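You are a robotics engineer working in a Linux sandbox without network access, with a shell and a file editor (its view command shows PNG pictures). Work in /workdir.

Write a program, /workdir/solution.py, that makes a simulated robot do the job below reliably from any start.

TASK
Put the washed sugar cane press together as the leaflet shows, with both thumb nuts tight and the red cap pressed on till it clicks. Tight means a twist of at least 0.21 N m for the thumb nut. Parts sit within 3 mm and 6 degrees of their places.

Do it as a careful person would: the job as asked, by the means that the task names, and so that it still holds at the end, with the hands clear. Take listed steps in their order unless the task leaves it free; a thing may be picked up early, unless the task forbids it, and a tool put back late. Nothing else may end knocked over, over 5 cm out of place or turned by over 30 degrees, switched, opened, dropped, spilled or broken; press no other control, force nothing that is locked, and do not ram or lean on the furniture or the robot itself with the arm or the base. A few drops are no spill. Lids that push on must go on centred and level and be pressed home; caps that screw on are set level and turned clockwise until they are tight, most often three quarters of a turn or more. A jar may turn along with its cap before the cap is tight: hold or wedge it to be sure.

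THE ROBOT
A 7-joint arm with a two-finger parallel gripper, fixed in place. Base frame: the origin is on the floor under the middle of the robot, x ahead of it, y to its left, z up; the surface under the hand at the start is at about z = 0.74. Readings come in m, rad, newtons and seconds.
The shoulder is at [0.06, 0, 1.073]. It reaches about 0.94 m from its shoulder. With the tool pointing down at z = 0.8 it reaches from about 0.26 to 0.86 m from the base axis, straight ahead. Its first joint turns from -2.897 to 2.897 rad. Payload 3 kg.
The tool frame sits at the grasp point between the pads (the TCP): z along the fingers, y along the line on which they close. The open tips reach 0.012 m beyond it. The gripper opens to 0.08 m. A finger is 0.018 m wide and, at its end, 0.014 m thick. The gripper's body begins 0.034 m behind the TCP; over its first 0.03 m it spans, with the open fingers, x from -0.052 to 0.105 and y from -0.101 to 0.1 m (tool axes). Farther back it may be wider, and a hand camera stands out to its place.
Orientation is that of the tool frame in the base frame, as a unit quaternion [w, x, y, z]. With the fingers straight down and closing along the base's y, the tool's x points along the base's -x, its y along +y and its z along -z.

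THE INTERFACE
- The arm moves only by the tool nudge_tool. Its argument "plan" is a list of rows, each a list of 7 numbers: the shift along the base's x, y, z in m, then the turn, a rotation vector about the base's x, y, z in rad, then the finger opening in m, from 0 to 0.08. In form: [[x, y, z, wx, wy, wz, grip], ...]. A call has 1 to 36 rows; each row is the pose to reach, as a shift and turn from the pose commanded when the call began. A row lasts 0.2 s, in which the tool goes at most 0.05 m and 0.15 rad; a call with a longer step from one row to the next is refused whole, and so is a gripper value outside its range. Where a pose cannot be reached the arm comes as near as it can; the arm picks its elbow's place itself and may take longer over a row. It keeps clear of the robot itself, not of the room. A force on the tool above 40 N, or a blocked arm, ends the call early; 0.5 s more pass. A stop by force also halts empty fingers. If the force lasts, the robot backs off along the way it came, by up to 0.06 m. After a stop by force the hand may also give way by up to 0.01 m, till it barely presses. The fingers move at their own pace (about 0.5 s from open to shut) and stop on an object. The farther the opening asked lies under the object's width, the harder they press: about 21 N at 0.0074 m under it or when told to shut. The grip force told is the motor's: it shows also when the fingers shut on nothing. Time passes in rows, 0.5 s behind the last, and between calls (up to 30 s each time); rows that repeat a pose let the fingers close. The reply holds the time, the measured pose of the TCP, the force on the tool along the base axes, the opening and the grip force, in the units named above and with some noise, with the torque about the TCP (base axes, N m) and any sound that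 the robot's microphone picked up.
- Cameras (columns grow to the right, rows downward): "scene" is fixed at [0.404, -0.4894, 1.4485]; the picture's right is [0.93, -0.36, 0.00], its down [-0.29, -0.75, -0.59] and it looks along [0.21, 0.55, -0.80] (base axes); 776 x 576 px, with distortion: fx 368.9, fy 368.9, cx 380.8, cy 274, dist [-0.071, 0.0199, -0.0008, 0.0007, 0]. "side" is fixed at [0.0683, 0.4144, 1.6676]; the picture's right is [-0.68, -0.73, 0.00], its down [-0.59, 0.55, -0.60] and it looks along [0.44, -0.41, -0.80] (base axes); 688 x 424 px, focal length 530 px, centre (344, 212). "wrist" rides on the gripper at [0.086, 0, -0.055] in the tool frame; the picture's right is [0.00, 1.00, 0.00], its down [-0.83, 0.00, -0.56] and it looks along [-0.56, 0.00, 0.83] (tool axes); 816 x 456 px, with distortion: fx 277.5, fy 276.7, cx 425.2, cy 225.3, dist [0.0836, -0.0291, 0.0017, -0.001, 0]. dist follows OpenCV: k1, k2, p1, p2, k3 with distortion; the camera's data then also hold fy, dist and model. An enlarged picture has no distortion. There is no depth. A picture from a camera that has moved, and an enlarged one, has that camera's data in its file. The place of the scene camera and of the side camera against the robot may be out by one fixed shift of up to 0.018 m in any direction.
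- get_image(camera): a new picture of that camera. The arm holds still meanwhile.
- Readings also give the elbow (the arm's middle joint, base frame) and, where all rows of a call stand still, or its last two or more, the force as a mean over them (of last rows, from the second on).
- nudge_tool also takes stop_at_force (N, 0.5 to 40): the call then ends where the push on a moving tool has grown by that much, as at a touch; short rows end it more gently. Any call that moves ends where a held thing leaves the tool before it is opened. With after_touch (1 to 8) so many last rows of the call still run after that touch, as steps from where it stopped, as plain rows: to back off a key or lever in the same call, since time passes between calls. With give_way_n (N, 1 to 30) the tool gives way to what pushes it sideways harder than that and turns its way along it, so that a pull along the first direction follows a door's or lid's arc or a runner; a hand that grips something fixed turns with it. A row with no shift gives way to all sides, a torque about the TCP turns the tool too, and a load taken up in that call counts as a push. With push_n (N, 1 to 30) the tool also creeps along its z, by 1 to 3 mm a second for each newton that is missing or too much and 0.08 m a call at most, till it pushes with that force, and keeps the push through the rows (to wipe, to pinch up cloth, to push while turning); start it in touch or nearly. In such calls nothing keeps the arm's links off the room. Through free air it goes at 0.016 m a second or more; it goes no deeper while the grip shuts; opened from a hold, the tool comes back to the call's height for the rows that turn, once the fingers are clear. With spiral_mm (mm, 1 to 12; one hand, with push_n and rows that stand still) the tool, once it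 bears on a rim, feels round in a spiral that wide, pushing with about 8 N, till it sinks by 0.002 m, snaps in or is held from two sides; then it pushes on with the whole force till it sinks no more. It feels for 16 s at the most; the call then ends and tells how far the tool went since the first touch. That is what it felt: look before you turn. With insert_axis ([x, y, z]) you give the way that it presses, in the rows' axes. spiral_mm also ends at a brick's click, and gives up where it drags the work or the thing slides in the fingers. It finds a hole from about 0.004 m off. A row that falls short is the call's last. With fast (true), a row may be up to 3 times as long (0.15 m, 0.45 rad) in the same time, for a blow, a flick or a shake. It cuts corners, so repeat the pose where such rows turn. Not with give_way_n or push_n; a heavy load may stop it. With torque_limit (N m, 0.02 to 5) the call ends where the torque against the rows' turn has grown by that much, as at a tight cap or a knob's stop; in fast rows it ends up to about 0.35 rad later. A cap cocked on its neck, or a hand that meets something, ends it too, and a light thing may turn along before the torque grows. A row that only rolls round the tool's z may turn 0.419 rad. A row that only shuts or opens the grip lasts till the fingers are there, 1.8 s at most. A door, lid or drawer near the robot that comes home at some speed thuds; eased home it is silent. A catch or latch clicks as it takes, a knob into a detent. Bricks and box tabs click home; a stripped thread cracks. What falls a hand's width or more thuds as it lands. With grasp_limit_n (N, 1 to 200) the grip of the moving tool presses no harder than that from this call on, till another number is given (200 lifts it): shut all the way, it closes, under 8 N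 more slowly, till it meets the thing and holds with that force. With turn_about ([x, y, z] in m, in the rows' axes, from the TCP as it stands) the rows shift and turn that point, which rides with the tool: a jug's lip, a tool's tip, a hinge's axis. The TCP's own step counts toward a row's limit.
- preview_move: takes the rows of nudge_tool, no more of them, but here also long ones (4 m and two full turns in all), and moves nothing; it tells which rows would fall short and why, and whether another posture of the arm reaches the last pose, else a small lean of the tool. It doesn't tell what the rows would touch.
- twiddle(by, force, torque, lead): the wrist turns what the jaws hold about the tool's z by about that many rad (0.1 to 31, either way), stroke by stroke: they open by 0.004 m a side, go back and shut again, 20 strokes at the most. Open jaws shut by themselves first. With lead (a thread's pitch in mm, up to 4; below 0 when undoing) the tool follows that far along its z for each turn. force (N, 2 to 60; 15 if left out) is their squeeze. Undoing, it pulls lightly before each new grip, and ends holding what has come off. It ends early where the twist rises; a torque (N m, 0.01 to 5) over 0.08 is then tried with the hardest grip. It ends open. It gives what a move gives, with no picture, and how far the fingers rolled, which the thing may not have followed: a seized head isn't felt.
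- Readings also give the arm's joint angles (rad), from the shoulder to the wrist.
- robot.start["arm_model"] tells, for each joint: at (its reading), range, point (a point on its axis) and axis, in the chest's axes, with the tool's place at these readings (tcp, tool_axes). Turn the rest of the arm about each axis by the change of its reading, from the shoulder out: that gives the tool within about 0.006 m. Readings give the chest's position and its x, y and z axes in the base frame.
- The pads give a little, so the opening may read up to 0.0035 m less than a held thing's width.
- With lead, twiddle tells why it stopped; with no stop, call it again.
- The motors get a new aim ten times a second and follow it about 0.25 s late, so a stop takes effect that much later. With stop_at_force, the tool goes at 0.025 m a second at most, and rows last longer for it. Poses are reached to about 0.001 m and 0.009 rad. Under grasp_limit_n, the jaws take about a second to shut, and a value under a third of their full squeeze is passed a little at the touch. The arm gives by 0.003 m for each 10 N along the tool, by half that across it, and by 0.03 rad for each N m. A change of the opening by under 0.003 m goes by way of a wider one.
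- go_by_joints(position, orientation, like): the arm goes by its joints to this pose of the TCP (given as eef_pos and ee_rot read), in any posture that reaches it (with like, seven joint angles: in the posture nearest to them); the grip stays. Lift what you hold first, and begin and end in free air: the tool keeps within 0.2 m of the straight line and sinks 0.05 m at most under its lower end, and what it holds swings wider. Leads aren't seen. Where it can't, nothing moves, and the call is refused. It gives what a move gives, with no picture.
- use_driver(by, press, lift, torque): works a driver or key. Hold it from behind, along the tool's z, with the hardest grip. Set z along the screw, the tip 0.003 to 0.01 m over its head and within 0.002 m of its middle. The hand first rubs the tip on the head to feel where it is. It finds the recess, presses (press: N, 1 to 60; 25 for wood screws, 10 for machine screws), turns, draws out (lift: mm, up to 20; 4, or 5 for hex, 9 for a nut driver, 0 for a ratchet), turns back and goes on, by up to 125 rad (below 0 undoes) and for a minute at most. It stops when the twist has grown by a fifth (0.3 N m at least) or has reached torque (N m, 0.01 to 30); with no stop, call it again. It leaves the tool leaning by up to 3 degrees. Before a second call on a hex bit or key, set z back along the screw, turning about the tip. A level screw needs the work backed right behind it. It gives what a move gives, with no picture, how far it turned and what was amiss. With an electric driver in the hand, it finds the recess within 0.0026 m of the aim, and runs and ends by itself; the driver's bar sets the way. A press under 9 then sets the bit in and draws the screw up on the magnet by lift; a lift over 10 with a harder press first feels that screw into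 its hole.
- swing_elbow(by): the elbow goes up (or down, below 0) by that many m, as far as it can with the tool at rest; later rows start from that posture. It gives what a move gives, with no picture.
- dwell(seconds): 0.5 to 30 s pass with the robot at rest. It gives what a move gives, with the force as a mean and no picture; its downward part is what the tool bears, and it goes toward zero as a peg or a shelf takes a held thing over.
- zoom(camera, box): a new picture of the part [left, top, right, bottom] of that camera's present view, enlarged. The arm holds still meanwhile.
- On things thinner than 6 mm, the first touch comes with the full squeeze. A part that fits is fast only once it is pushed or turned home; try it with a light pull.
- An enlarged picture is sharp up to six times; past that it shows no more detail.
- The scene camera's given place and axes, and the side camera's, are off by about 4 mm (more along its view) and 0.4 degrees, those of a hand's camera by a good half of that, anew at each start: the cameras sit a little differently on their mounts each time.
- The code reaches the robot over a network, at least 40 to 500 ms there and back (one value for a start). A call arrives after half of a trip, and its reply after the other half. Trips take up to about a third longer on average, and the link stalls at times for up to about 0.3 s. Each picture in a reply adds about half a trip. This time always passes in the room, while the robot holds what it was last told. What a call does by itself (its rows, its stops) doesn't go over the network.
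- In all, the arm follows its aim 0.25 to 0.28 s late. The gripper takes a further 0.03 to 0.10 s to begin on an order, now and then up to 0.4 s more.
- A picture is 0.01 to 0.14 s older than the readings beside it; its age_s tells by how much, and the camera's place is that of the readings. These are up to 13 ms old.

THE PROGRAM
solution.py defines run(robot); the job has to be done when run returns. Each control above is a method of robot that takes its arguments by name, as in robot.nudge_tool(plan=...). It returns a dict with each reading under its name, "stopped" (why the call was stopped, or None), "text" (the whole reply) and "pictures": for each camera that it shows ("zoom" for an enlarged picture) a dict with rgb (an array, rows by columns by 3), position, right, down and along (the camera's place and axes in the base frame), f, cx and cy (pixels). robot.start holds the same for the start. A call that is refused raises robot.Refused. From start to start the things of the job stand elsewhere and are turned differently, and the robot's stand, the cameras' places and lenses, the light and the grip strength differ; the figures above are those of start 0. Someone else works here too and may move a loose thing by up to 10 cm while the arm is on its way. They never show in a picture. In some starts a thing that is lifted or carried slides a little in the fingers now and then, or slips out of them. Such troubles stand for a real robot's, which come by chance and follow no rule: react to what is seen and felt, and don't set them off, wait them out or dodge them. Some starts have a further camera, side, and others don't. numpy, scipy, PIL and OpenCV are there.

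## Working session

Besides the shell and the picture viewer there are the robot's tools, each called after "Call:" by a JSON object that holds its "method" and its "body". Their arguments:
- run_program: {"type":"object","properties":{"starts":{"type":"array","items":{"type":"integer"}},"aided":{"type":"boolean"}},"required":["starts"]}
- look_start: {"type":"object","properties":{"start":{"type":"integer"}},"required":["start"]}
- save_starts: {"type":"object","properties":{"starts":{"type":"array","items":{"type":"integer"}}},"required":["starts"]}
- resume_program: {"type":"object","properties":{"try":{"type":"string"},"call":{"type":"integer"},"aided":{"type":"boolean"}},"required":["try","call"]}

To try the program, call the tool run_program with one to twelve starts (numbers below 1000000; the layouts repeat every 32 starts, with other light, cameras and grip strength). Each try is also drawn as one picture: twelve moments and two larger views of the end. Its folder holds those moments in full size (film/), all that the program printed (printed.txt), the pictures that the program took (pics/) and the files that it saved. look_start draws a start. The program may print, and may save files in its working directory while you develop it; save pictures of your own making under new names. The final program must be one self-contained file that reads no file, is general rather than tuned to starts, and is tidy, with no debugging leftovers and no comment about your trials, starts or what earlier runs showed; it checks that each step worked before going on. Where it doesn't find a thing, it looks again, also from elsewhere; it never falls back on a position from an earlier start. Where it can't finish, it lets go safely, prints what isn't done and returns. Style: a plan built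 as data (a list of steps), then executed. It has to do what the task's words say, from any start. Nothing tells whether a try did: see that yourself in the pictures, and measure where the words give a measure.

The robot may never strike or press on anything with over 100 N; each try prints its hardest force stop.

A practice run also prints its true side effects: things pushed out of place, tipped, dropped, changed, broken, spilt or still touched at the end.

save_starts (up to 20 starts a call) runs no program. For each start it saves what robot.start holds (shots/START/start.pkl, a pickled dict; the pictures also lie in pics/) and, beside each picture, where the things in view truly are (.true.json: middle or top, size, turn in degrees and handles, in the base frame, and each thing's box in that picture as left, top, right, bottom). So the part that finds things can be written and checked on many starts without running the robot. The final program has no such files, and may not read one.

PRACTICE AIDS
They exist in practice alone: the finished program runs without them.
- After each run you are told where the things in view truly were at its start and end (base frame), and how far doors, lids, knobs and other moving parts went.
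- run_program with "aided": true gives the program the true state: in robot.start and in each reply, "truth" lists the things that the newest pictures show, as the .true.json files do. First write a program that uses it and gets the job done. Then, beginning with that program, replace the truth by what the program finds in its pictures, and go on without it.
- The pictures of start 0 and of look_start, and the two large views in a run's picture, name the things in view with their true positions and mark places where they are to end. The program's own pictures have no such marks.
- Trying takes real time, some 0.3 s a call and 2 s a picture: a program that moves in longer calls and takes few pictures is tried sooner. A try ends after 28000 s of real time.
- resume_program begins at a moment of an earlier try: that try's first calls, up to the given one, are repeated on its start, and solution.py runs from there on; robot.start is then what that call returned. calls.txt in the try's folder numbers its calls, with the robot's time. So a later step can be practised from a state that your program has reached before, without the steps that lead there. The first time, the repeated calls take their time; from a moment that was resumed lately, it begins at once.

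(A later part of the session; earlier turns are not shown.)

```bash
cd /workdir && ls -la && wc -l src/*.py
```

```text
total 192
drwxr-xr-x  8 agent agent  4096 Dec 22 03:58 .
drwxr-xr-x 22 root  root   4096 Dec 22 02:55 ..
-rw-r--r--  1 agent agent 44239 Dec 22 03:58 S.py
-rw-r--r--  1 agent agent   378 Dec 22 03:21 build.py
-rw-r--r--  1 agent agent  2239 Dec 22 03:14 d1.py
-rw-r--r--  1 agent agent  3291 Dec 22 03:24 e1.py
-rw-r--r--  1 agent agent  3618 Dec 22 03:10 fitlib.py
-rw-r--r--  1 agent agent  1040 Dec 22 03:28 lay.py
-rw-r--r--  1 agent agent  1756 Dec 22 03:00 lib0.py
-rw-r--r--  1 agent agent  2189 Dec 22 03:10 m1.py
-rw-r--r--  1 agent agent  2832 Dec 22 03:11 m2.py
-rw-r--r--  1 agent agent  1540 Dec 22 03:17 m3.py
-rw-r--r--  1 agent agent   624 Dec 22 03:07 pic.py
drwxr-xr-x  2 agent agent  4096 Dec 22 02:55 pics
drwxr-xr-x 23 agent agent  4096 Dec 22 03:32 runs
-rw-r--r--  1 agent agent   771 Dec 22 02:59 sheet.py
drwxr-xr-x 18 agent agent  4096 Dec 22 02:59 shots
-rw-r--r--  1 agent agent 28305 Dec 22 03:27 solution.py
drwxr-xr-x  2 agent agent  4096 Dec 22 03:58 src
drwxr-xr-x  3 agent agent  4096 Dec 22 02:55 start0
-rw-r--r--  1 agent agent  1396 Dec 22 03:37 t1.py
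-rw-r--r--  1 agent agent  1953 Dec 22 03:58 t10.py
-rw-r--r--  1 agent agent  2086 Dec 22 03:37 t2.py
-rw-r--r--  1 agent agent  1125 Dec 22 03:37 t3.py
-rw-r--r--  1 agent agent   673 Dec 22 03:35 t4.py
-rw-r--r--  1 agent agent   760 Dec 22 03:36 t5.py
-rw-r--r--  1 agent agent  1190 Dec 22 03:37 t6.py
-rw-r--r--  1 agent agent   519 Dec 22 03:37 t7.py
-rw-r--r--  1 agent agent  1833 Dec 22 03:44 t8.py
-rw-r--r--  1 agent agent   543 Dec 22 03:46 t9.py
drwxr-xr-x  2 agent agent  4096 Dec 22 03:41 tmp
   23 src/dev.py
  303 src/p1_geometry.py
  188 src/p2_vision.py
  108 src/p3_detect.py
  165 src/p4_arm.py
  156 src/p5_plan.py
  943 total
```

```bash
cd /workdir && cat src/p1_geometry.py
```

```text
"""Put the sugar cane press together as its leaflet shows.

The job is the list PLAN. Every part is found with the hand camera, measured again in the
fingers, set in its seat under force control and checked there before the next one is taken.

Lengths are in mm and angles in rad; z counts from the table top. A pose is a 4 x 4 matrix.
"""
from dataclasses import dataclass, field
from functools import cached_property

import cv2
import numpy as np
from numpy.linalg import inv, norm
from scipy.spatial.transform import Rotation

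DEG = np.pi / 180
TABLE = np.array([0.0, 0.0, 740.0])
SHOULDER = np.array([60.0, 0.0, 333.0])


class Trouble(Exception):
    """A step went wrong in a way that another attempt may mend."""


# ---------------------------------------------------------------- poses

def pose(place=(0, 0, 0), axes=None):
    matrix = np.eye(4)
    matrix[:3, 3] = place
    if axes is not None:
        matrix[:3, :3] = axes
    return matrix


def shift(x=0.0, y=0.0, z=0.0):
    return pose((x, y, z))


def turn(x=0.0, y=0.0, z=0.0):
    return pose(axes=Rotation.from_rotvec((x, y, z)).as_matrix())


def twist(six):
    return shift(*six[:3]) @ turn(*six[3:])


def upright(x, y, yaw=0.0, z=0.0):
    return shift(x, y, z) @ turn(z=yaw)


def carry(matrix, points):
    """The points, moved by one pose or by each of a stack of poses."""
    return points @ np.swapaxes(matrix[..., :3, :3], -1, -2) + matrix[..., None, :3, 3]


def turn_between(start, end):
    return Rotation.from_matrix(end[:3, :3] @ start[:3, :3].T).as_rotvec()


def heading(vector):
    return np.arctan2(vector[1], vector[0])


def wrap(angle, period=2 * np.pi):
    return (angle + period / 2) % period - period / 2


def tilt(matrix):
    return np.arccos(np.clip(matrix[2, 2], -1, 1))


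def apart(one, other):
    """The distance of two poses in plan view."""
    return norm(one[:2, 3] - other[:2, 3])


def unit(vectors):
    return vectors / (norm(vectors, axis=-1, keepdims=True) + 1e-12)


# ---------------------------------------------------------------- shapes

def line(start, end, step=1.5):
    """Points along an edge, each followed by the edge's direction."""
    start, end = np.array(start, float), np.array(end, float)
    count = max(1, round(norm(end - start) / step))
    points = start + np.outer((np.arange(count) + 0.5) / count, end - start)
    return np.hstack([points, np.tile(unit(end - start), (count, 1))])


def loop(corners, z, step=1.5):
    corners = [(x, y, z) for x, y in corners]
    return np.vstack([line(a, b, step) for a, b in zip(corners, corners[1:] + corners[:1])])


def ring(radius, z, x=0.0, y=0.0):
    angle = np.linspace(0, 2 * np.pi, int(np.clip(4 * radius, 24, 72)), endpoint=False)
    cos, sin = np.cos(angle), np.sin(angle)
    return np.column_stack([x + radius * cos, y + radius * sin, z + 0 * cos, -sin, cos, 0 * cos])


def rectangle(x0, x1, y0, y1):
    return [(x0, y0), (x1, y0), (x1, y1), (x0, y1)]


def hexagon(flats, phase=0.0):
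    angles = phase + np.arange(6) * 60 * DEG
    return [(flats / 3 ** 0.5 * np.cos(a), flats / 3 ** 0.5 * np.sin(a)) for a in angles]


def teeth(flank, z):
    """The flanks and tips of the twelve teeth of a gear, from the corners of one flank."""
    corners = [(x, y, z) for x, y in flank] + [(x, -y, z) for x, y in flank[::-1]]
    tooth = np.vstack([line(a, b, 2) for a, b in zip(corners, corners[1:])])
    return np.vstack([(tooth.reshape(-1, 3) @ turn(z=k * 30 * DEG)[:3, :3]).reshape(-1, 6)
                      for k in range(12)])


def rod(radius, bottom, top, x=0.0, y=0.0):
    """A solid is (x, y, half length, half width, rounding radius, bottom, top)."""
    return (x, y, 0, 0, radius, bottom, top)


def slab(x0, x1, y0, y1, bottom, top):
    return ((x0 + x1) / 2, (y0 + y1) / 2, (x1 - x0) / 2, (y1 - y0) / 2, 0, bottom, top)


def beside(solid, x, y):
    """How far points lie outside a solid's outline in plan view (below 0: inside)."""
    u, v = abs(x - solid[0]) - solid[2], abs(y - solid[1]) - solid[3]
    return np.hypot(np.maximum(u, 0), np.maximum(v, 0)) + np.minimum(np.maximum(u, v), 0) - solid[4]


def outside(solid, points):
    """How far points lie outside a solid (below 0: inside)."""
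    u = beside(solid, points[..., 0], points[..., 1])
    v = np.maximum(solid[5] - points[..., 2], points[..., 2] - solid[6])
    return np.hypot(np.maximum(u, 0), np.maximum(v, 0)) + np.minimum(np.maximum(u, v), 0)


def surface(solid):
    """Points spread over a solid's faces."""
    x, y, long, wide, radius, bottom, top = solid
    step = max(4.5, max(long, wide) / 14)
    axes = [np.linspace(-half, half, int(2 * half / step) + 2)
            for half in (long + radius, wide + radius, (top - bottom) / 2)]
    cube = np.stack(np.meshgrid(*axes, indexing="ij"), axis=-1)
    shell = np.ones(cube.shape[:3], bool)
    shell[1:-1, 1:-1, 1:-1] = False
    points = cube[shell]
    if radius:
        points[:, :2] = unit(points[:, :2]) * abs(points[:, :2]).max(axis=1, keepdims=True)
    return points + (x, y, (top + bottom) / 2)


def hidden(points, eye, solids, skin):
    """Which points the solids, made thinner by skin, hide from the eye."""
    steps = np.cumsum(np.linspace(0.8, 6, 24))
    rays = points[:, None] + unit(eye - points)[:, None] * steps[:, None]
    covered = np.zeros(len(points), bool)
    for solid in solids:
        level = (rays[..., 2] > solid[5] + skin / 3) & (rays[..., 2] < solid[6] - skin)
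        covered |= (level & (beside(solid, rays[..., 0], rays[..., 1]) < -skin)).any(axis=1)
    return covered


@dataclass
class Shape:
    """What a kind of thing looks like, how much room it takes and how it is gripped."""
    solids: list
    edges: list = field(default_factory=list)
    smooth: tuple = ()        # the solids whose round sides show as outlines
    period: float = 0.0       # the turn after which it looks the same; 0 if it is round
    swing: float = np.pi      # how far it may be turned against the press
    tint: str = "steel"
    level: float = 10.0       # the height at which it shows that tint best
    rests: tuple = (np.eye(4),)               # the ways it can lie on the table, upright first
    stations: tuple = ()      # where it is gripped: (height of the grasp point, width there)
    spins: tuple = tuple(range(0, 360, 10))   # the hand's headings that suit it, in degrees

    @cached_property
    def height(self):
        return max(solid[6] for solid in self.solids)

    @cached_property
    def cloud(self):
        return np.vstack([surface(solid) for solid in self.solids])

    def outline(self, eye):
        """The edges in sight of an eye, all in the thing's own frame."""
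        found = list(self.edges)
        for x, y, _, _, radius, bottom, top in (self.solids[i] for i in self.smooth):
            away = eye[:2] - (x, y)
            if norm(away) > 2 * radius:
                for side in (1, -1):
                    angle = heading(away) + side * np.arccos(radius / norm(away))
                    foot = (x + radius * np.cos(angle), y + radius * np.sin(angle))
                    found.append(line((*foot, bottom + 1), (*foot, top - 1)))
        found = np.vstack(found)
        return found[~hidden(found[:, :3], eye, self.solids, 1.1)]


def block(long, wide, high, **more):
    corners = rectangle(-long / 2, long / 2, -wide / 2, wide / 2)
    edges = [loop(corners, 0, 8), loop(corners, high, 8), *(line((*at, 0), (*at, high), 8) for at in corners)]
    return Shape([slab(-long / 2, long / 2, -wide / 2, wide / 2, 0, high)], edges, period=180 * DEG, **more)


def fingers(opening):
    """The hand is described in the tool's frame."""
    half = opening / 2
    return [slab(-wide, wide, *sorted((side * half, side * (half + thick))), back, tip) for side in (1, -1)
            for wide, thick, back, tip in ((9, 14, -3, 12), (10, 19, -14, -3), (10.5, 26, -34, -14))]


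MOUNT = pose((85.65, 0, -54.55), np.array([[0, 1, 0], [-0.8269, 0, -0.5623], [-0.5623, 0, 0.8269]]).T)
PALM = [slab(-23, 23, -102, 101, -50, -34), slab(-32, 32, -103, 103, -105, -50), slab(-52, -30, -19, 19, -97, -42),
        slab(66, 112, -15, 15, -86, -45), slab(30, 66, -15, 15, -105, -66), rod(52, -250, -105)]


def hex_shaft(top):
    return [loop(hexagon(9.0), top, 0.8), loop(hexagon(11.0), top - 1, 0.8),
            *(line((x, y, 87), (x, y, top - 2), 2) for x, y in hexagon(11.0))]


FRONT, LEFT, RIGHT = (-16.1, 0.0), (16.3, 36.0), (16.3, -36.0)
SOCKETS = (FRONT, LEFT, RIGHT)
POSTS = ((0.0, 88.0), (0.0, -88.0))
DRAIN = (-70.0, 0.0)
TRAY = (-99.5, 48.5, -109.5, 109.5)
ROLLER_SOLIDS = [rod(7, 0, 18.5), rod(22.3, 18.5, 73.5), rod(7, 73.5, 85.5)]
ROLLER_EDGES = [ring(6.5, 0.5), ring(22, 19), ring(21.8, 73.3)]
ROLLER_RESTS = (np.eye(4), shift(-46, 0, 22.3) @ turn(y=90 * DEG))

SHAPES = {
    "press": Shape(
        [slab(*TRAY, 0, 47), rod(23, 0, 51, *DRAIN), slab(-124, -99, -6, 6, 0, 38),
         slab(-90, -66, -129, 129, 0, 9), slab(16, 40, -129, 129, 0, 9),
         *(rod(16, 40, 56, *at) for at in SOCKETS), *(rod(8, 40, 121, *at) for at in POSTS),
         *(rod(4, 121, 142.5, *at) for at in POSTS)],
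        [*(ring(radius, 56, *at) for at in SOCKETS for radius in (11.2, 15.0)),
         ring(18.3, 51, *DRAIN), ring(21.9, 51, *DRAIN)], period=360 * DEG),
    "leaflet": Shape(
        [slab(0, 306, -210, 210, -4, 0)], [loop(rectangle(0, 306, -210, 210), 0, 8)],
        period=360 * DEG, swing=36 * DEG, level=0, rests=(turn(y=-60 * DEG),)),
    "carton": block(130, 200, 170, tint="gold", level=0),
    "holder": block(70, 240, 21, tint="gold", level=18),
    "strainer": Shape(
        [rod(17, 0, 9), rod(20.9, 9, 22.3)], [ring(20.9, 22.3), ring(19.65, 22.3), ring(20.9, 9)],
        smooth=(1,), level=18, stations=((23.5, 42),)),
    "bushing": Shape(
        [rod(9.8, 0, 12), rod(14, 12, 22)], [ring(14, 22), ring(8.25, 22), ring(14, 12), ring(9.8, 1)],
        smooth=(0, 1), tint="gold", level=17, stations=((26, 28),)),
    "short roller": Shape(
        [*ROLLER_SOLIDS, rod(6.2, 85.5, 107)], [*ROLLER_EDGES, ring(5.3, 106.6)], smooth=(0, 1, 2, 3),
        level=70, rests=ROLLER_RESTS, stations=((99, 11), (64, 45), (48, 45))),
    "long roller": Shape(
        [*ROLLER_SOLIDS, rod(6.2, 85.5, 115), rod(4, 115, 125)], [*ROLLER_EDGES, ring(3.5, 124.6)],
        smooth=(0, 1, 2, 3, 4), level=70, rests=ROLLER_RESTS, stations=((102, 11), (68, 45), (48, 45))),
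    "short shaft": Shape([rod(6.2, 85.5, 107)], hex_shaft(107), period=60 * DEG),
    "long shaft": Shape([rod(6.2, 85.5, 115), rod(4.6, 115, 125)],
                        [*hex_shaft(115), ring(3.5, 124.6)], period=60 * DEG),
    "plate": Shape(
        [slab(-29, 29, -105, 105, 0, 12)],
        [loop(rectangle(-29, 29, -105, 105), 12, 4), *(ring(7.62, 12, *at) for at in SOCKETS),
         *(ring(4.72, 12, *at) for at in POSTS)],
        period=360 * DEG, tint="green", stations=((16, 58),), spins=(90, 270)),
    "nut": Shape(
        [rod(14, 0, 12)], [ring(13.1, 12), ring(13.8, 11.2), ring(4.3, 12), ring(13.6, 0.5)],
        smooth=(0,), tint="gold", stations=((14, 28),)),
    "gear": Shape(
        [rod(27.3, 0, 14)],
        [teeth([(19.2, 2.4), (23, 2.2), (27.2, 0.85)], 13.3), teeth([(19.2, 1.6), (23, 1.4), (26.2, 0.3)], 14),
         loop(hexagon(12.0), 13, 1), loop(hexagon(14.0), 14, 1)],
        period=30 * DEG, tint="dark", stations=((14, 53),), spins=tuple(range(15, 360, 30))),
    "crank": Shape(
        [rod(14, 0, 14), slab(12, 104, -8, 8, 0, 8), rod(11, 8, 62, x=96)],
        [ring(13.2, 14), ring(14, 13.2), loop(hexagon(12, 30 * DEG), 13, 1), loop(hexagon(14, 30 * DEG), 14, 1),
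         line((16, 8, 7.5), (84, 8, 7.5), 2), line((16, -8, 7.5), (84, -8, 7.5), 2)],
        smooth=(2,), period=360 * DEG, tint="green", stations=((14, 28),), spins=(0, 10, -10, 20, -20, 160, 200)),
    "cap": Shape(
        [rod(12, 0, 16.3)], [ring(9, 16.3), ring(12, 13.3), ring(12, 0)],
        smooth=(0,), tint="red", stations=((14, 24),)),
}


@dataclass(eq=False)
class Thing:
    kind: str
    place: np.ndarray
    fixed: bool = False       # the press, and every part once it sits in its seat

    @property
    def shape(self):
        return SHAPES[self.kind]

    @property
    def cloud(self):
        return carry(self.place, self.shape.cloud)

    def distance(self, points):
        local = carry(inv(self.place), points)
        return np.min([outside(solid, local) for solid in self.shape.solids], axis=0)
```

```bash
cd /workdir && cat src/p4_arm.py src/p5_plan.py t10.py
```

```text
# ---------------------------------------------------------------- the arm

DOWN = turn(y=np.pi)
ROLL_MIDDLE, ROLL_SWING = 45 * DEG, 159 * DEG


def azimuth(place):
    return heading(place[:3, 3] - SHOULDER)


def posture(tool):
    """A tool pose as the arm feels it: its lean (outward frame) and its roll from the outward line."""
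    axes = turn(z=-azimuth(tool)) @ tool @ DOWN
    sideways = np.cross((0, 0, 1), axes[:3, 2])
    lean = unit(sideways) * tilt(axes)
    roll = heading((turn(*-lean) @ axes)[:3, 0])
    return lean, ROLL_MIDDLE + wrap(roll - ROLL_MIDDLE)


def wrist(tool):
    axis, outward = tool[:3, 2], turn(z=azimuth(tool))[:3, 0]
    return tool[:3, 3] - 207 * axis - 88 * unit(outward - axis * (outward @ axis))


def stretch(tool):
    return norm(wrist(tool) - SHOULDER)


def reachable(tool):
    lean, roll = posture(tool)
    return 228 < stretch(tool) < 711 and abs(roll - ROLL_MIDDLE) < ROLL_SWING - 0.5 * abs(lean[0])


def awkward(tool):
    """A cost that grows toward the limits of the wrist's roll and of the arm's reach."""
    return ((posture(tool)[1] - ROLL_MIDDLE) / ROLL_SWING) ** 4 + (max(stretch(tool) - 690, 0) / 12) ** 2


def within_reach(tool):
    excess = stretch(tool) - np.clip(stretch(tool), 228, 711)
    return pose(-excess * unit(wrist(tool) - SHOULDER) * (1, 1, 0)) @ tool


def lowest(solids, place):
    """The height of the lowest corner of these solids."""
    x, y, long, wide, radius, bottom, top = np.array(solids).T
    up = place[2, :3]
    return place[2, 3] + np.min(x * up[0] + y * up[1] - long * abs(up[0]) - wide * abs(up[1])
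                                - radius * norm(up[:2]) + np.minimum(bottom * up[2], top * up[2]))


def between(start, end):
    """Poses from start to end, a row apart, that roll the way the wrist allows and keep off the stand."""
    (lean0, roll0), (lean1, roll1) = posture(start), posture(end)
    swing = abs(roll1 - roll0 + wrap(azimuth(end) - azimuth(start))) + norm(lean1 - lean0)
    count = int(max(norm(end[:3, 3] - start[:3, 3]) / 32, swing / 0.125)) + 1
    nearest = min(320, *(norm((each[:3, 3] - SHOULDER)[:2]) for each in (start, end)))
    poses = []
    for share in np.arange(1, count + 1) / count:
        place = start[:3, 3] + share * (end[:3, 3] - start[:3, 3])
        outward = (place - SHOULDER)[:2]
        place[:2] = SHOULDER[:2] + unit(outward) * max(norm(outward), nearest)
        poses.append(pose(place) @ turn(z=heading(outward)) @ turn(*(lean0 + share * (lean1 - lean0)))
                     @ turn(z=roll0 + share * (roll1 - roll0)) @ DOWN)
    return poses


def viewpoint(target, facing, slant, distance):
    """The tool's pose at which the camera looks at a target, by slant from straight down."""
    aim = turn(z=facing) @ turn(y=-slant) @ DOWN
    tool = turn(z=facing) @ turn(y=26 * DEG - slant) @ DOWN
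    return pose(target - distance * aim[:3, 2] - tool[:3, :3] @ MOUNT[:3, 3]) @ tool


class Arm:
    """The robot's controls, in the frame in which the hand camera reports its place."""

    def __init__(self, robot):
        self.robot = robot
        self.fix = np.eye(4)
        self.reply = robot.start
        self.sounds = ""
        self.opening = 80.0
        self.wide = View(robot.start["pictures"]["wrist"])
        self.skew = np.zeros(3)
        self.skew = (self.wide.reported @ inv(MOUNT) - self.tool)[:3, 3]
        self.aim = self.tool

    @property
    def tool(self):
        w, x, y, z = self.reply["ee_rot"]
        return pose(1000 * np.array(self.reply["eef_pos"]) - TABLE + self.skew,
                    Rotation.from_quat((x, y, z, w)).as_matrix())

    @property
    def gap(self):
        return 1000 * self.reply["grip_width"]

    def call(self, control, **arguments):
        self.reply = getattr(self.robot, control)(**arguments)
        self.sounds += "".join(row for row in self.reply["text"].splitlines() if "sound" in row)
        trace_call(self, control, arguments)  #D
        return self.reply["stopped"]

    def follow(self, poses, opening=None, **options):
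        """Go through the poses. Gives the reason if the arm was stopped on its way."""
        self.opening = self.opening if opening is None else float(np.clip(opening, 0, 80))
        poses = self.spaced(poses)
        while poses:
            rows = []
            for target in poses[:36]:
                rotation = turn_between(self.aim, target)
                if norm(rotation) > 2.9:
                    break
                rows.append([*((target - self.aim)[:3, 3] / 1000).tolist(), *rotation.tolist(),
                             self.opening / 1000])
            stopped = self.call("nudge_tool", plan=rows, **options)
            self.aim, poses = poses[len(rows) - 1], poses[len(rows):]
            if stopped or "push_n" in options or norm((self.tool - self.aim)[:3, 3]) > 6 \
                    or norm(turn_between(self.tool, self.aim)) > 0.06:
                self.aim = self.tool
                return stopped or ("push_n" not in options and "fell short")
        return None

    def spaced(self, poses):
        """The poses, with more put in where a step would be too long for one row."""
        last, result = self.aim, []
        for target in poses:
            move, rotation = (target - last)[:3, 3], turn_between(last, target)
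            count = int(max(norm(move) / 48, norm(rotation) / 0.145)) + 1
            result += [pose(last[:3, 3] + k / count * move, turn(*k / count * rotation)[:3, :3] @ last[:3, :3])
                       for k in range(1, count + 1)]
            last = target
        return result

    def grip(self, opening):
        return self.follow([self.aim] * 3, opening)

    def settle(self, target, within=0.35):
        """Work off what the joints' friction leaves of the way to a pose."""
        for _ in range(6):
            miss, rotation = (target - self.tool)[:3, 3], turn_between(self.tool, target)
            if norm(miss[:2]) < within and abs(miss[2]) < 1.0 and norm(rotation) < 0.007:
                break
            self.follow([pose(self.aim[:3, 3] + 0.7 * miss,
                              turn(*0.6 * rotation)[:3, :3] @ self.aim[:3, :3])] * 2)

    def picture(self, camera="wrist"):
        picture = self.robot.get_image(camera=camera)["pictures"][camera]
        trace_picture(self, picture)  #D
        return View(picture, self.fix) if camera == "wrist" else View(picture)

    def zoom(self, points, border=8.0):
        """An enlarged picture of the hand camera that shows these points and border mm around them."""
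        self.wide.pose = self.tool @ MOUNT @ self.fix
        pixels = self.wide.project(points)
        middle = np.clip((pixels.min(axis=0) + pixels.max(axis=0)) / 2, 20, self.wide.size - 20)
        half = np.ptp(pixels, axis=0) / 2 + border * self.wide.scale(points.mean(axis=0))
        half = np.maximum(half, self.wide.size / 12)
        box = [*np.maximum(middle - half, 0), *np.minimum(middle + half, self.wide.size)]
        picture = self.robot.zoom(camera="wrist", box=[round(side) for side in box])["pictures"]["zoom"]
        trace_picture(self, picture)  #D
        return View(picture, self.fix)


# ---------------------------------------------------------------- planning motions

CRUISE = 146.0    # the grasp point's height at which empty fingers pass over all loose parts
MARGIN = 18.0     # kept round the hand and its load on the way


@dataclass
class Grip:
    tool: np.ndarray          # the tool's pose in the part's frame
    width: float
    opening: float
    cost: float


def above(place, height):
    return shift(z=height) @ place


def hover(tool):
    return above(tool, max(CRUISE - tool[2, 3], 60))


def limbs(tool):
    """Points along the wrist and the forearm."""
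    middle = wrist(tool)
    along, length = unit(middle - SHOULDER), min(norm(middle - SHOULDER), 719)
    part = (327 ** 2 - 393 ** 2 + length ** 2) / (2 * length)
    elbow = SHOULDER + part * along + np.sqrt(max(327 ** 2 - part ** 2, 0)) * unit((0, 0, 1) - along * along[2])
    return np.vstack([np.linspace(tool[:3, 3] - 207 * tool[:3, 2], middle, 3), np.linspace(middle, elbow, 8)])


class Room:
    """The things that the hand has to keep clear of."""

    def __init__(self, things):
        self.things = things
        self.cloud = np.vstack([thing.cloud for thing in things])
        self.tall = self.cloud[self.cloud[:, 2] > 30][::3]

    def without(self, thing):
        return Room([other for other in self.things if other is not thing])

    def near(self, solids, place):
        """How near these solids, set at a place, come to any thing."""
        points = carry(inv(place), self.cloud[abs(self.cloud - place[:3, 3]).max(axis=1) < 220])
        return min(outside(solid, points).min(initial=50) for solid in solids)

    def clearance(self, tool, opening):
        joints = limbs(tool)
        arm = min(norm(self.tall[:, None] - joints, axis=2).min(), joints[:, 2].min()) - 62
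        return min(self.near(PALM + fingers(opening), tool), arm)

    def admits(self, tool, opening):
        """The clearance of a hand that comes straight down to a pose; below 0 if it cannot."""
        if tilt(tool @ DOWN) > 52 * DEG or lowest(fingers(opening), tool) < 1 or lowest(PALM, tool) < 4 \
                or not all(reachable(above(tool, height)) for height in (0, 60, 120)):
            return -1.0
        room = self.clearance(tool, opening)
        return room if room < 0 else min(room, *(self.clearance(above(tool, up), opening) for up in (12, 30)))

    def route(self, start, end, opening, load=None, floor=0.0):
        """Poses from start to end that rise no more than needed. load is (shape, pose in the tool)."""
        def spare(tool):
            room = min(self.clearance(tool, opening), lowest(PALM + fingers(opening), tool) + 6)
            if load:
                solids, place = load[0].solids, tool @ load[1]
                room = min(room, self.near(solids, place), carry(place, load[0].cloud)[:, 2].min() + 6)
            return min(room - MARGIN, tool[2, 3] - floor)

        path = [start] + between(start, end)
        for index, tool in enumerate(path):
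            while tool[2, 3] < 450 and (lack := -spare(tool)) > 0:
                tool = above(tool, max(lack, 6))
            path[index] = tool
        heights, steps = np.array([tool[2, 3] for tool in path]), np.arange(len(path))
        heights = (heights - 22 * np.maximum(abs(steps - steps[:, None]) - 1, 0)).max(axis=1)
        path = [within_reach(above(tool, height - tool[2, 3])) for tool, height in zip(path, heights)]
        return [path[0], *path, path[-1], end, end]

    def grips(self, thing, leans):
        """The ways to grip a thing where it lies, the likeliest first; leans count from its own axis."""
        shape, choices = thing.shape, []
        for height, width in shape.stations if len(leans) > 1 else shape.stations[:1]:
            for lean in leans:
                sag = 12 * abs(np.cos(lean)) + 9 * abs(np.sin(lean)) - 12
                for spin in shape.spins:
                    grip = shift(z=height + sag * (height < 30)) @ turn(z=spin * DEG) @ turn(y=-lean) @ DOWN
                    tool = thing.place @ grip
                    slant, askew = tilt(tool @ DOWN), abs(tool[2, 1])
                    if slant < 52 * DEG and askew < 0.45 and reachable(tool):
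                        cost = slant / (15 * DEG) + 8 * askew + awkward(tool)
                        choices.append((cost, grip, width))
        others, itself, found = self.without(thing), Room([thing]), []
        for cost, grip, width in sorted(choices, key=lambda choice: choice[0]):
            if len(found) > 5 and cost > sorted(each.cost for each in found)[5]:
                break
            for play in (18, 8):
                tool, opening = thing.place @ grip, min(width + play, 80)
                if itself.near(PALM + fingers(opening), tool) > 1.5 and (room := others.admits(tool, opening)) > 2:
                    found.append(Grip(grip, width, opening, cost + 14 / room + 10 / play))
        return sorted(found, key=lambda grip: grip.cost)

    def best_place(self, places, grip, opening):
        """Of the places for a part, the one that a hand with this grip serves best, or None."""
        rooms = [(self.admits(place @ grip, opening), place) for place in places]
        costs = [(20 / room + awkward(place @ grip), place) for room, place in rooms if room > 1]
        return min(costs, key=lambda each: each[0], default=(0, None))[1]

    def parking(self, thing, grip, rest, spots, suits):
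        """A free place on the table where a thing can be left by this grip and that suits the next one."""
        others = self.without(thing)
        size = norm(carry(rest, thing.shape.cloud)[:, :2], axis=1).max()
        free = np.min([other.distance(spots + (0, 0, z)) for other in others.things for z in (5, 50)], axis=0) - size
        costs = norm(spots - thing.place[:3, 3], axis=1) + 6 * np.maximum(45 - free, 0)
        for index in [index for index in np.argsort(costs) if free[index] > -0.4 * size][:60:3]:
            places = [upright(*spots[index][:2], yaw) @ rest for yaw in np.arange(0, 360, 20) * DEG]
            places.sort(key=lambda place: awkward(place @ grip.tool))
            for place in places:
                if others.near(thing.shape.solids, place) > 14 and others.admits(place @ grip.tool, grip.opening) > 8:
                    moved = Thing(thing.kind, place)
                    if suits(Room([*others.things, moved]), moved):
                        return place
        return None


STRAIGHT = (0.0,)
SLANTED = np.arange(-50, 51, 5) * DEG
ANY_LEAN = np.arange(-180, 180, 10) * DEG


def direct(room, thing, seats):
    """A grip from straight above that also serves one of the seats, or None."""
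    others = room.without(thing)
    for grip in room.grips(thing, STRAIGHT) if tilt(thing.place) < 10 * DEG else ():
        if others.best_place(seats, grip.tool, grip.width + 8) is not None:
            return grip
    return None


def detour(room, thing, seats, spots):
    """A grip, and a place to leave the thing at that brings it nearer to a direct grip, or None."""
    def upright_again(room, thing):
        return room.grips(thing, SLANTED)

    for grip in upright_again(room, thing)[:4]:
        place = room.parking(thing, grip, np.eye(4), spots, lambda *moved: direct(*moved, seats))
        if place is not None:
            return grip, place
    for grip in room.grips(thing, ANY_LEAN)[:4] if tilt(thing.place) > 60 * DEG else ():
        rest = thing.shape.rests[1] @ turn(z=-heading(-thing.place[2, :2]))
        place = room.parking(thing, grip, rest, spots, upright_again)
        if place is not None:
            return grip, place
    return None
from t8 import *
ORDER=[('strainer',DRAIN,42),('bushing',FRONT,44),('bushing',LEFT,44),('bushing',RIGHT,44),('short roller',LEFT,47.5),('short roller',RIGHT,47.5),('long roller',FRONT,47.5),('plate',(0,0),124),('nut',POSTS[0],133),('nut',POSTS[1],133),('gear',FRONT,133),('gear',LEFT,133),('gear',RIGHT,133),('crank',FRONT,147),('cap',FRONT,161)]
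def sim(TT,press,name):
    things=[Thing('press',press,True)]+TT; o=[]; t0=time.time()
    x,y=np.meshgrid(np.arange(-210,170,20.),np.arange(-500,501,20.)); spots=carry(press,np.column_stack([x.ravel(),y.ravel(),0*x.ravel()]))
    r=norm((spots-SHOULDER)[:,:2],axis=1); spots=spots[(r>400)&(r<700)]
    for kind,at,z in ORDER:
        yaws=[0] if kind=='plate' else np.arange(0,360,60 if kind in('gear','crank') else 10)*DEG
        seats=[press@upright(*at,a,z) for a in yaws]
        th=min((t for t in things if t.kind==kind and not t.fixed),key=lambda t:apart(t.place,press),default=None)
        if th is None: o.append('no '+kind); continue
        for _ in range(3):
            t=time.time(); room=Room(things); g=direct(room,th,seats)
            if g: break
            w=detour(room,th,seats,spots)
            if not w: o.append('%s STUCK r%d %s'%(kind,norm((th.place[:3,3]-SHOULDER)[:2]),carry(inv(press),mid(th)[None])[0,:2].round())); break
            l,r=posture(th.place@w[0].tool); l2,r2=posture(w[1]@w[0].tool)
            o.append('%s r%d lean%d,%d>%d,%d c%.0f t%.0f'%(kind,norm((th.place[:3,3]-SHOULDER)[:2]),*np.degrees(l[:2]),*np.degrees(l2[:2]),w[0].cost,time.time()-t)); th.place=w[1]
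        if g and g.cost>5: o.append('%s tight %.1f'%(kind,g.cost))
        th.place=room.without(th).best_place(seats,g.tool,g.width+8) if g else seats[0]; th.fixed=True
    print(name,'t%.0f'%(time.time()-t0),'; '.join(o),flush=True)
if __name__=='__main__':
  for s in map(int,sys.argv[1:]):
    d=load(glob.glob(f'runs/*_start{s}/data.pkl')[0])
    sim(true_things(d['truth']),d['press'],s)
```

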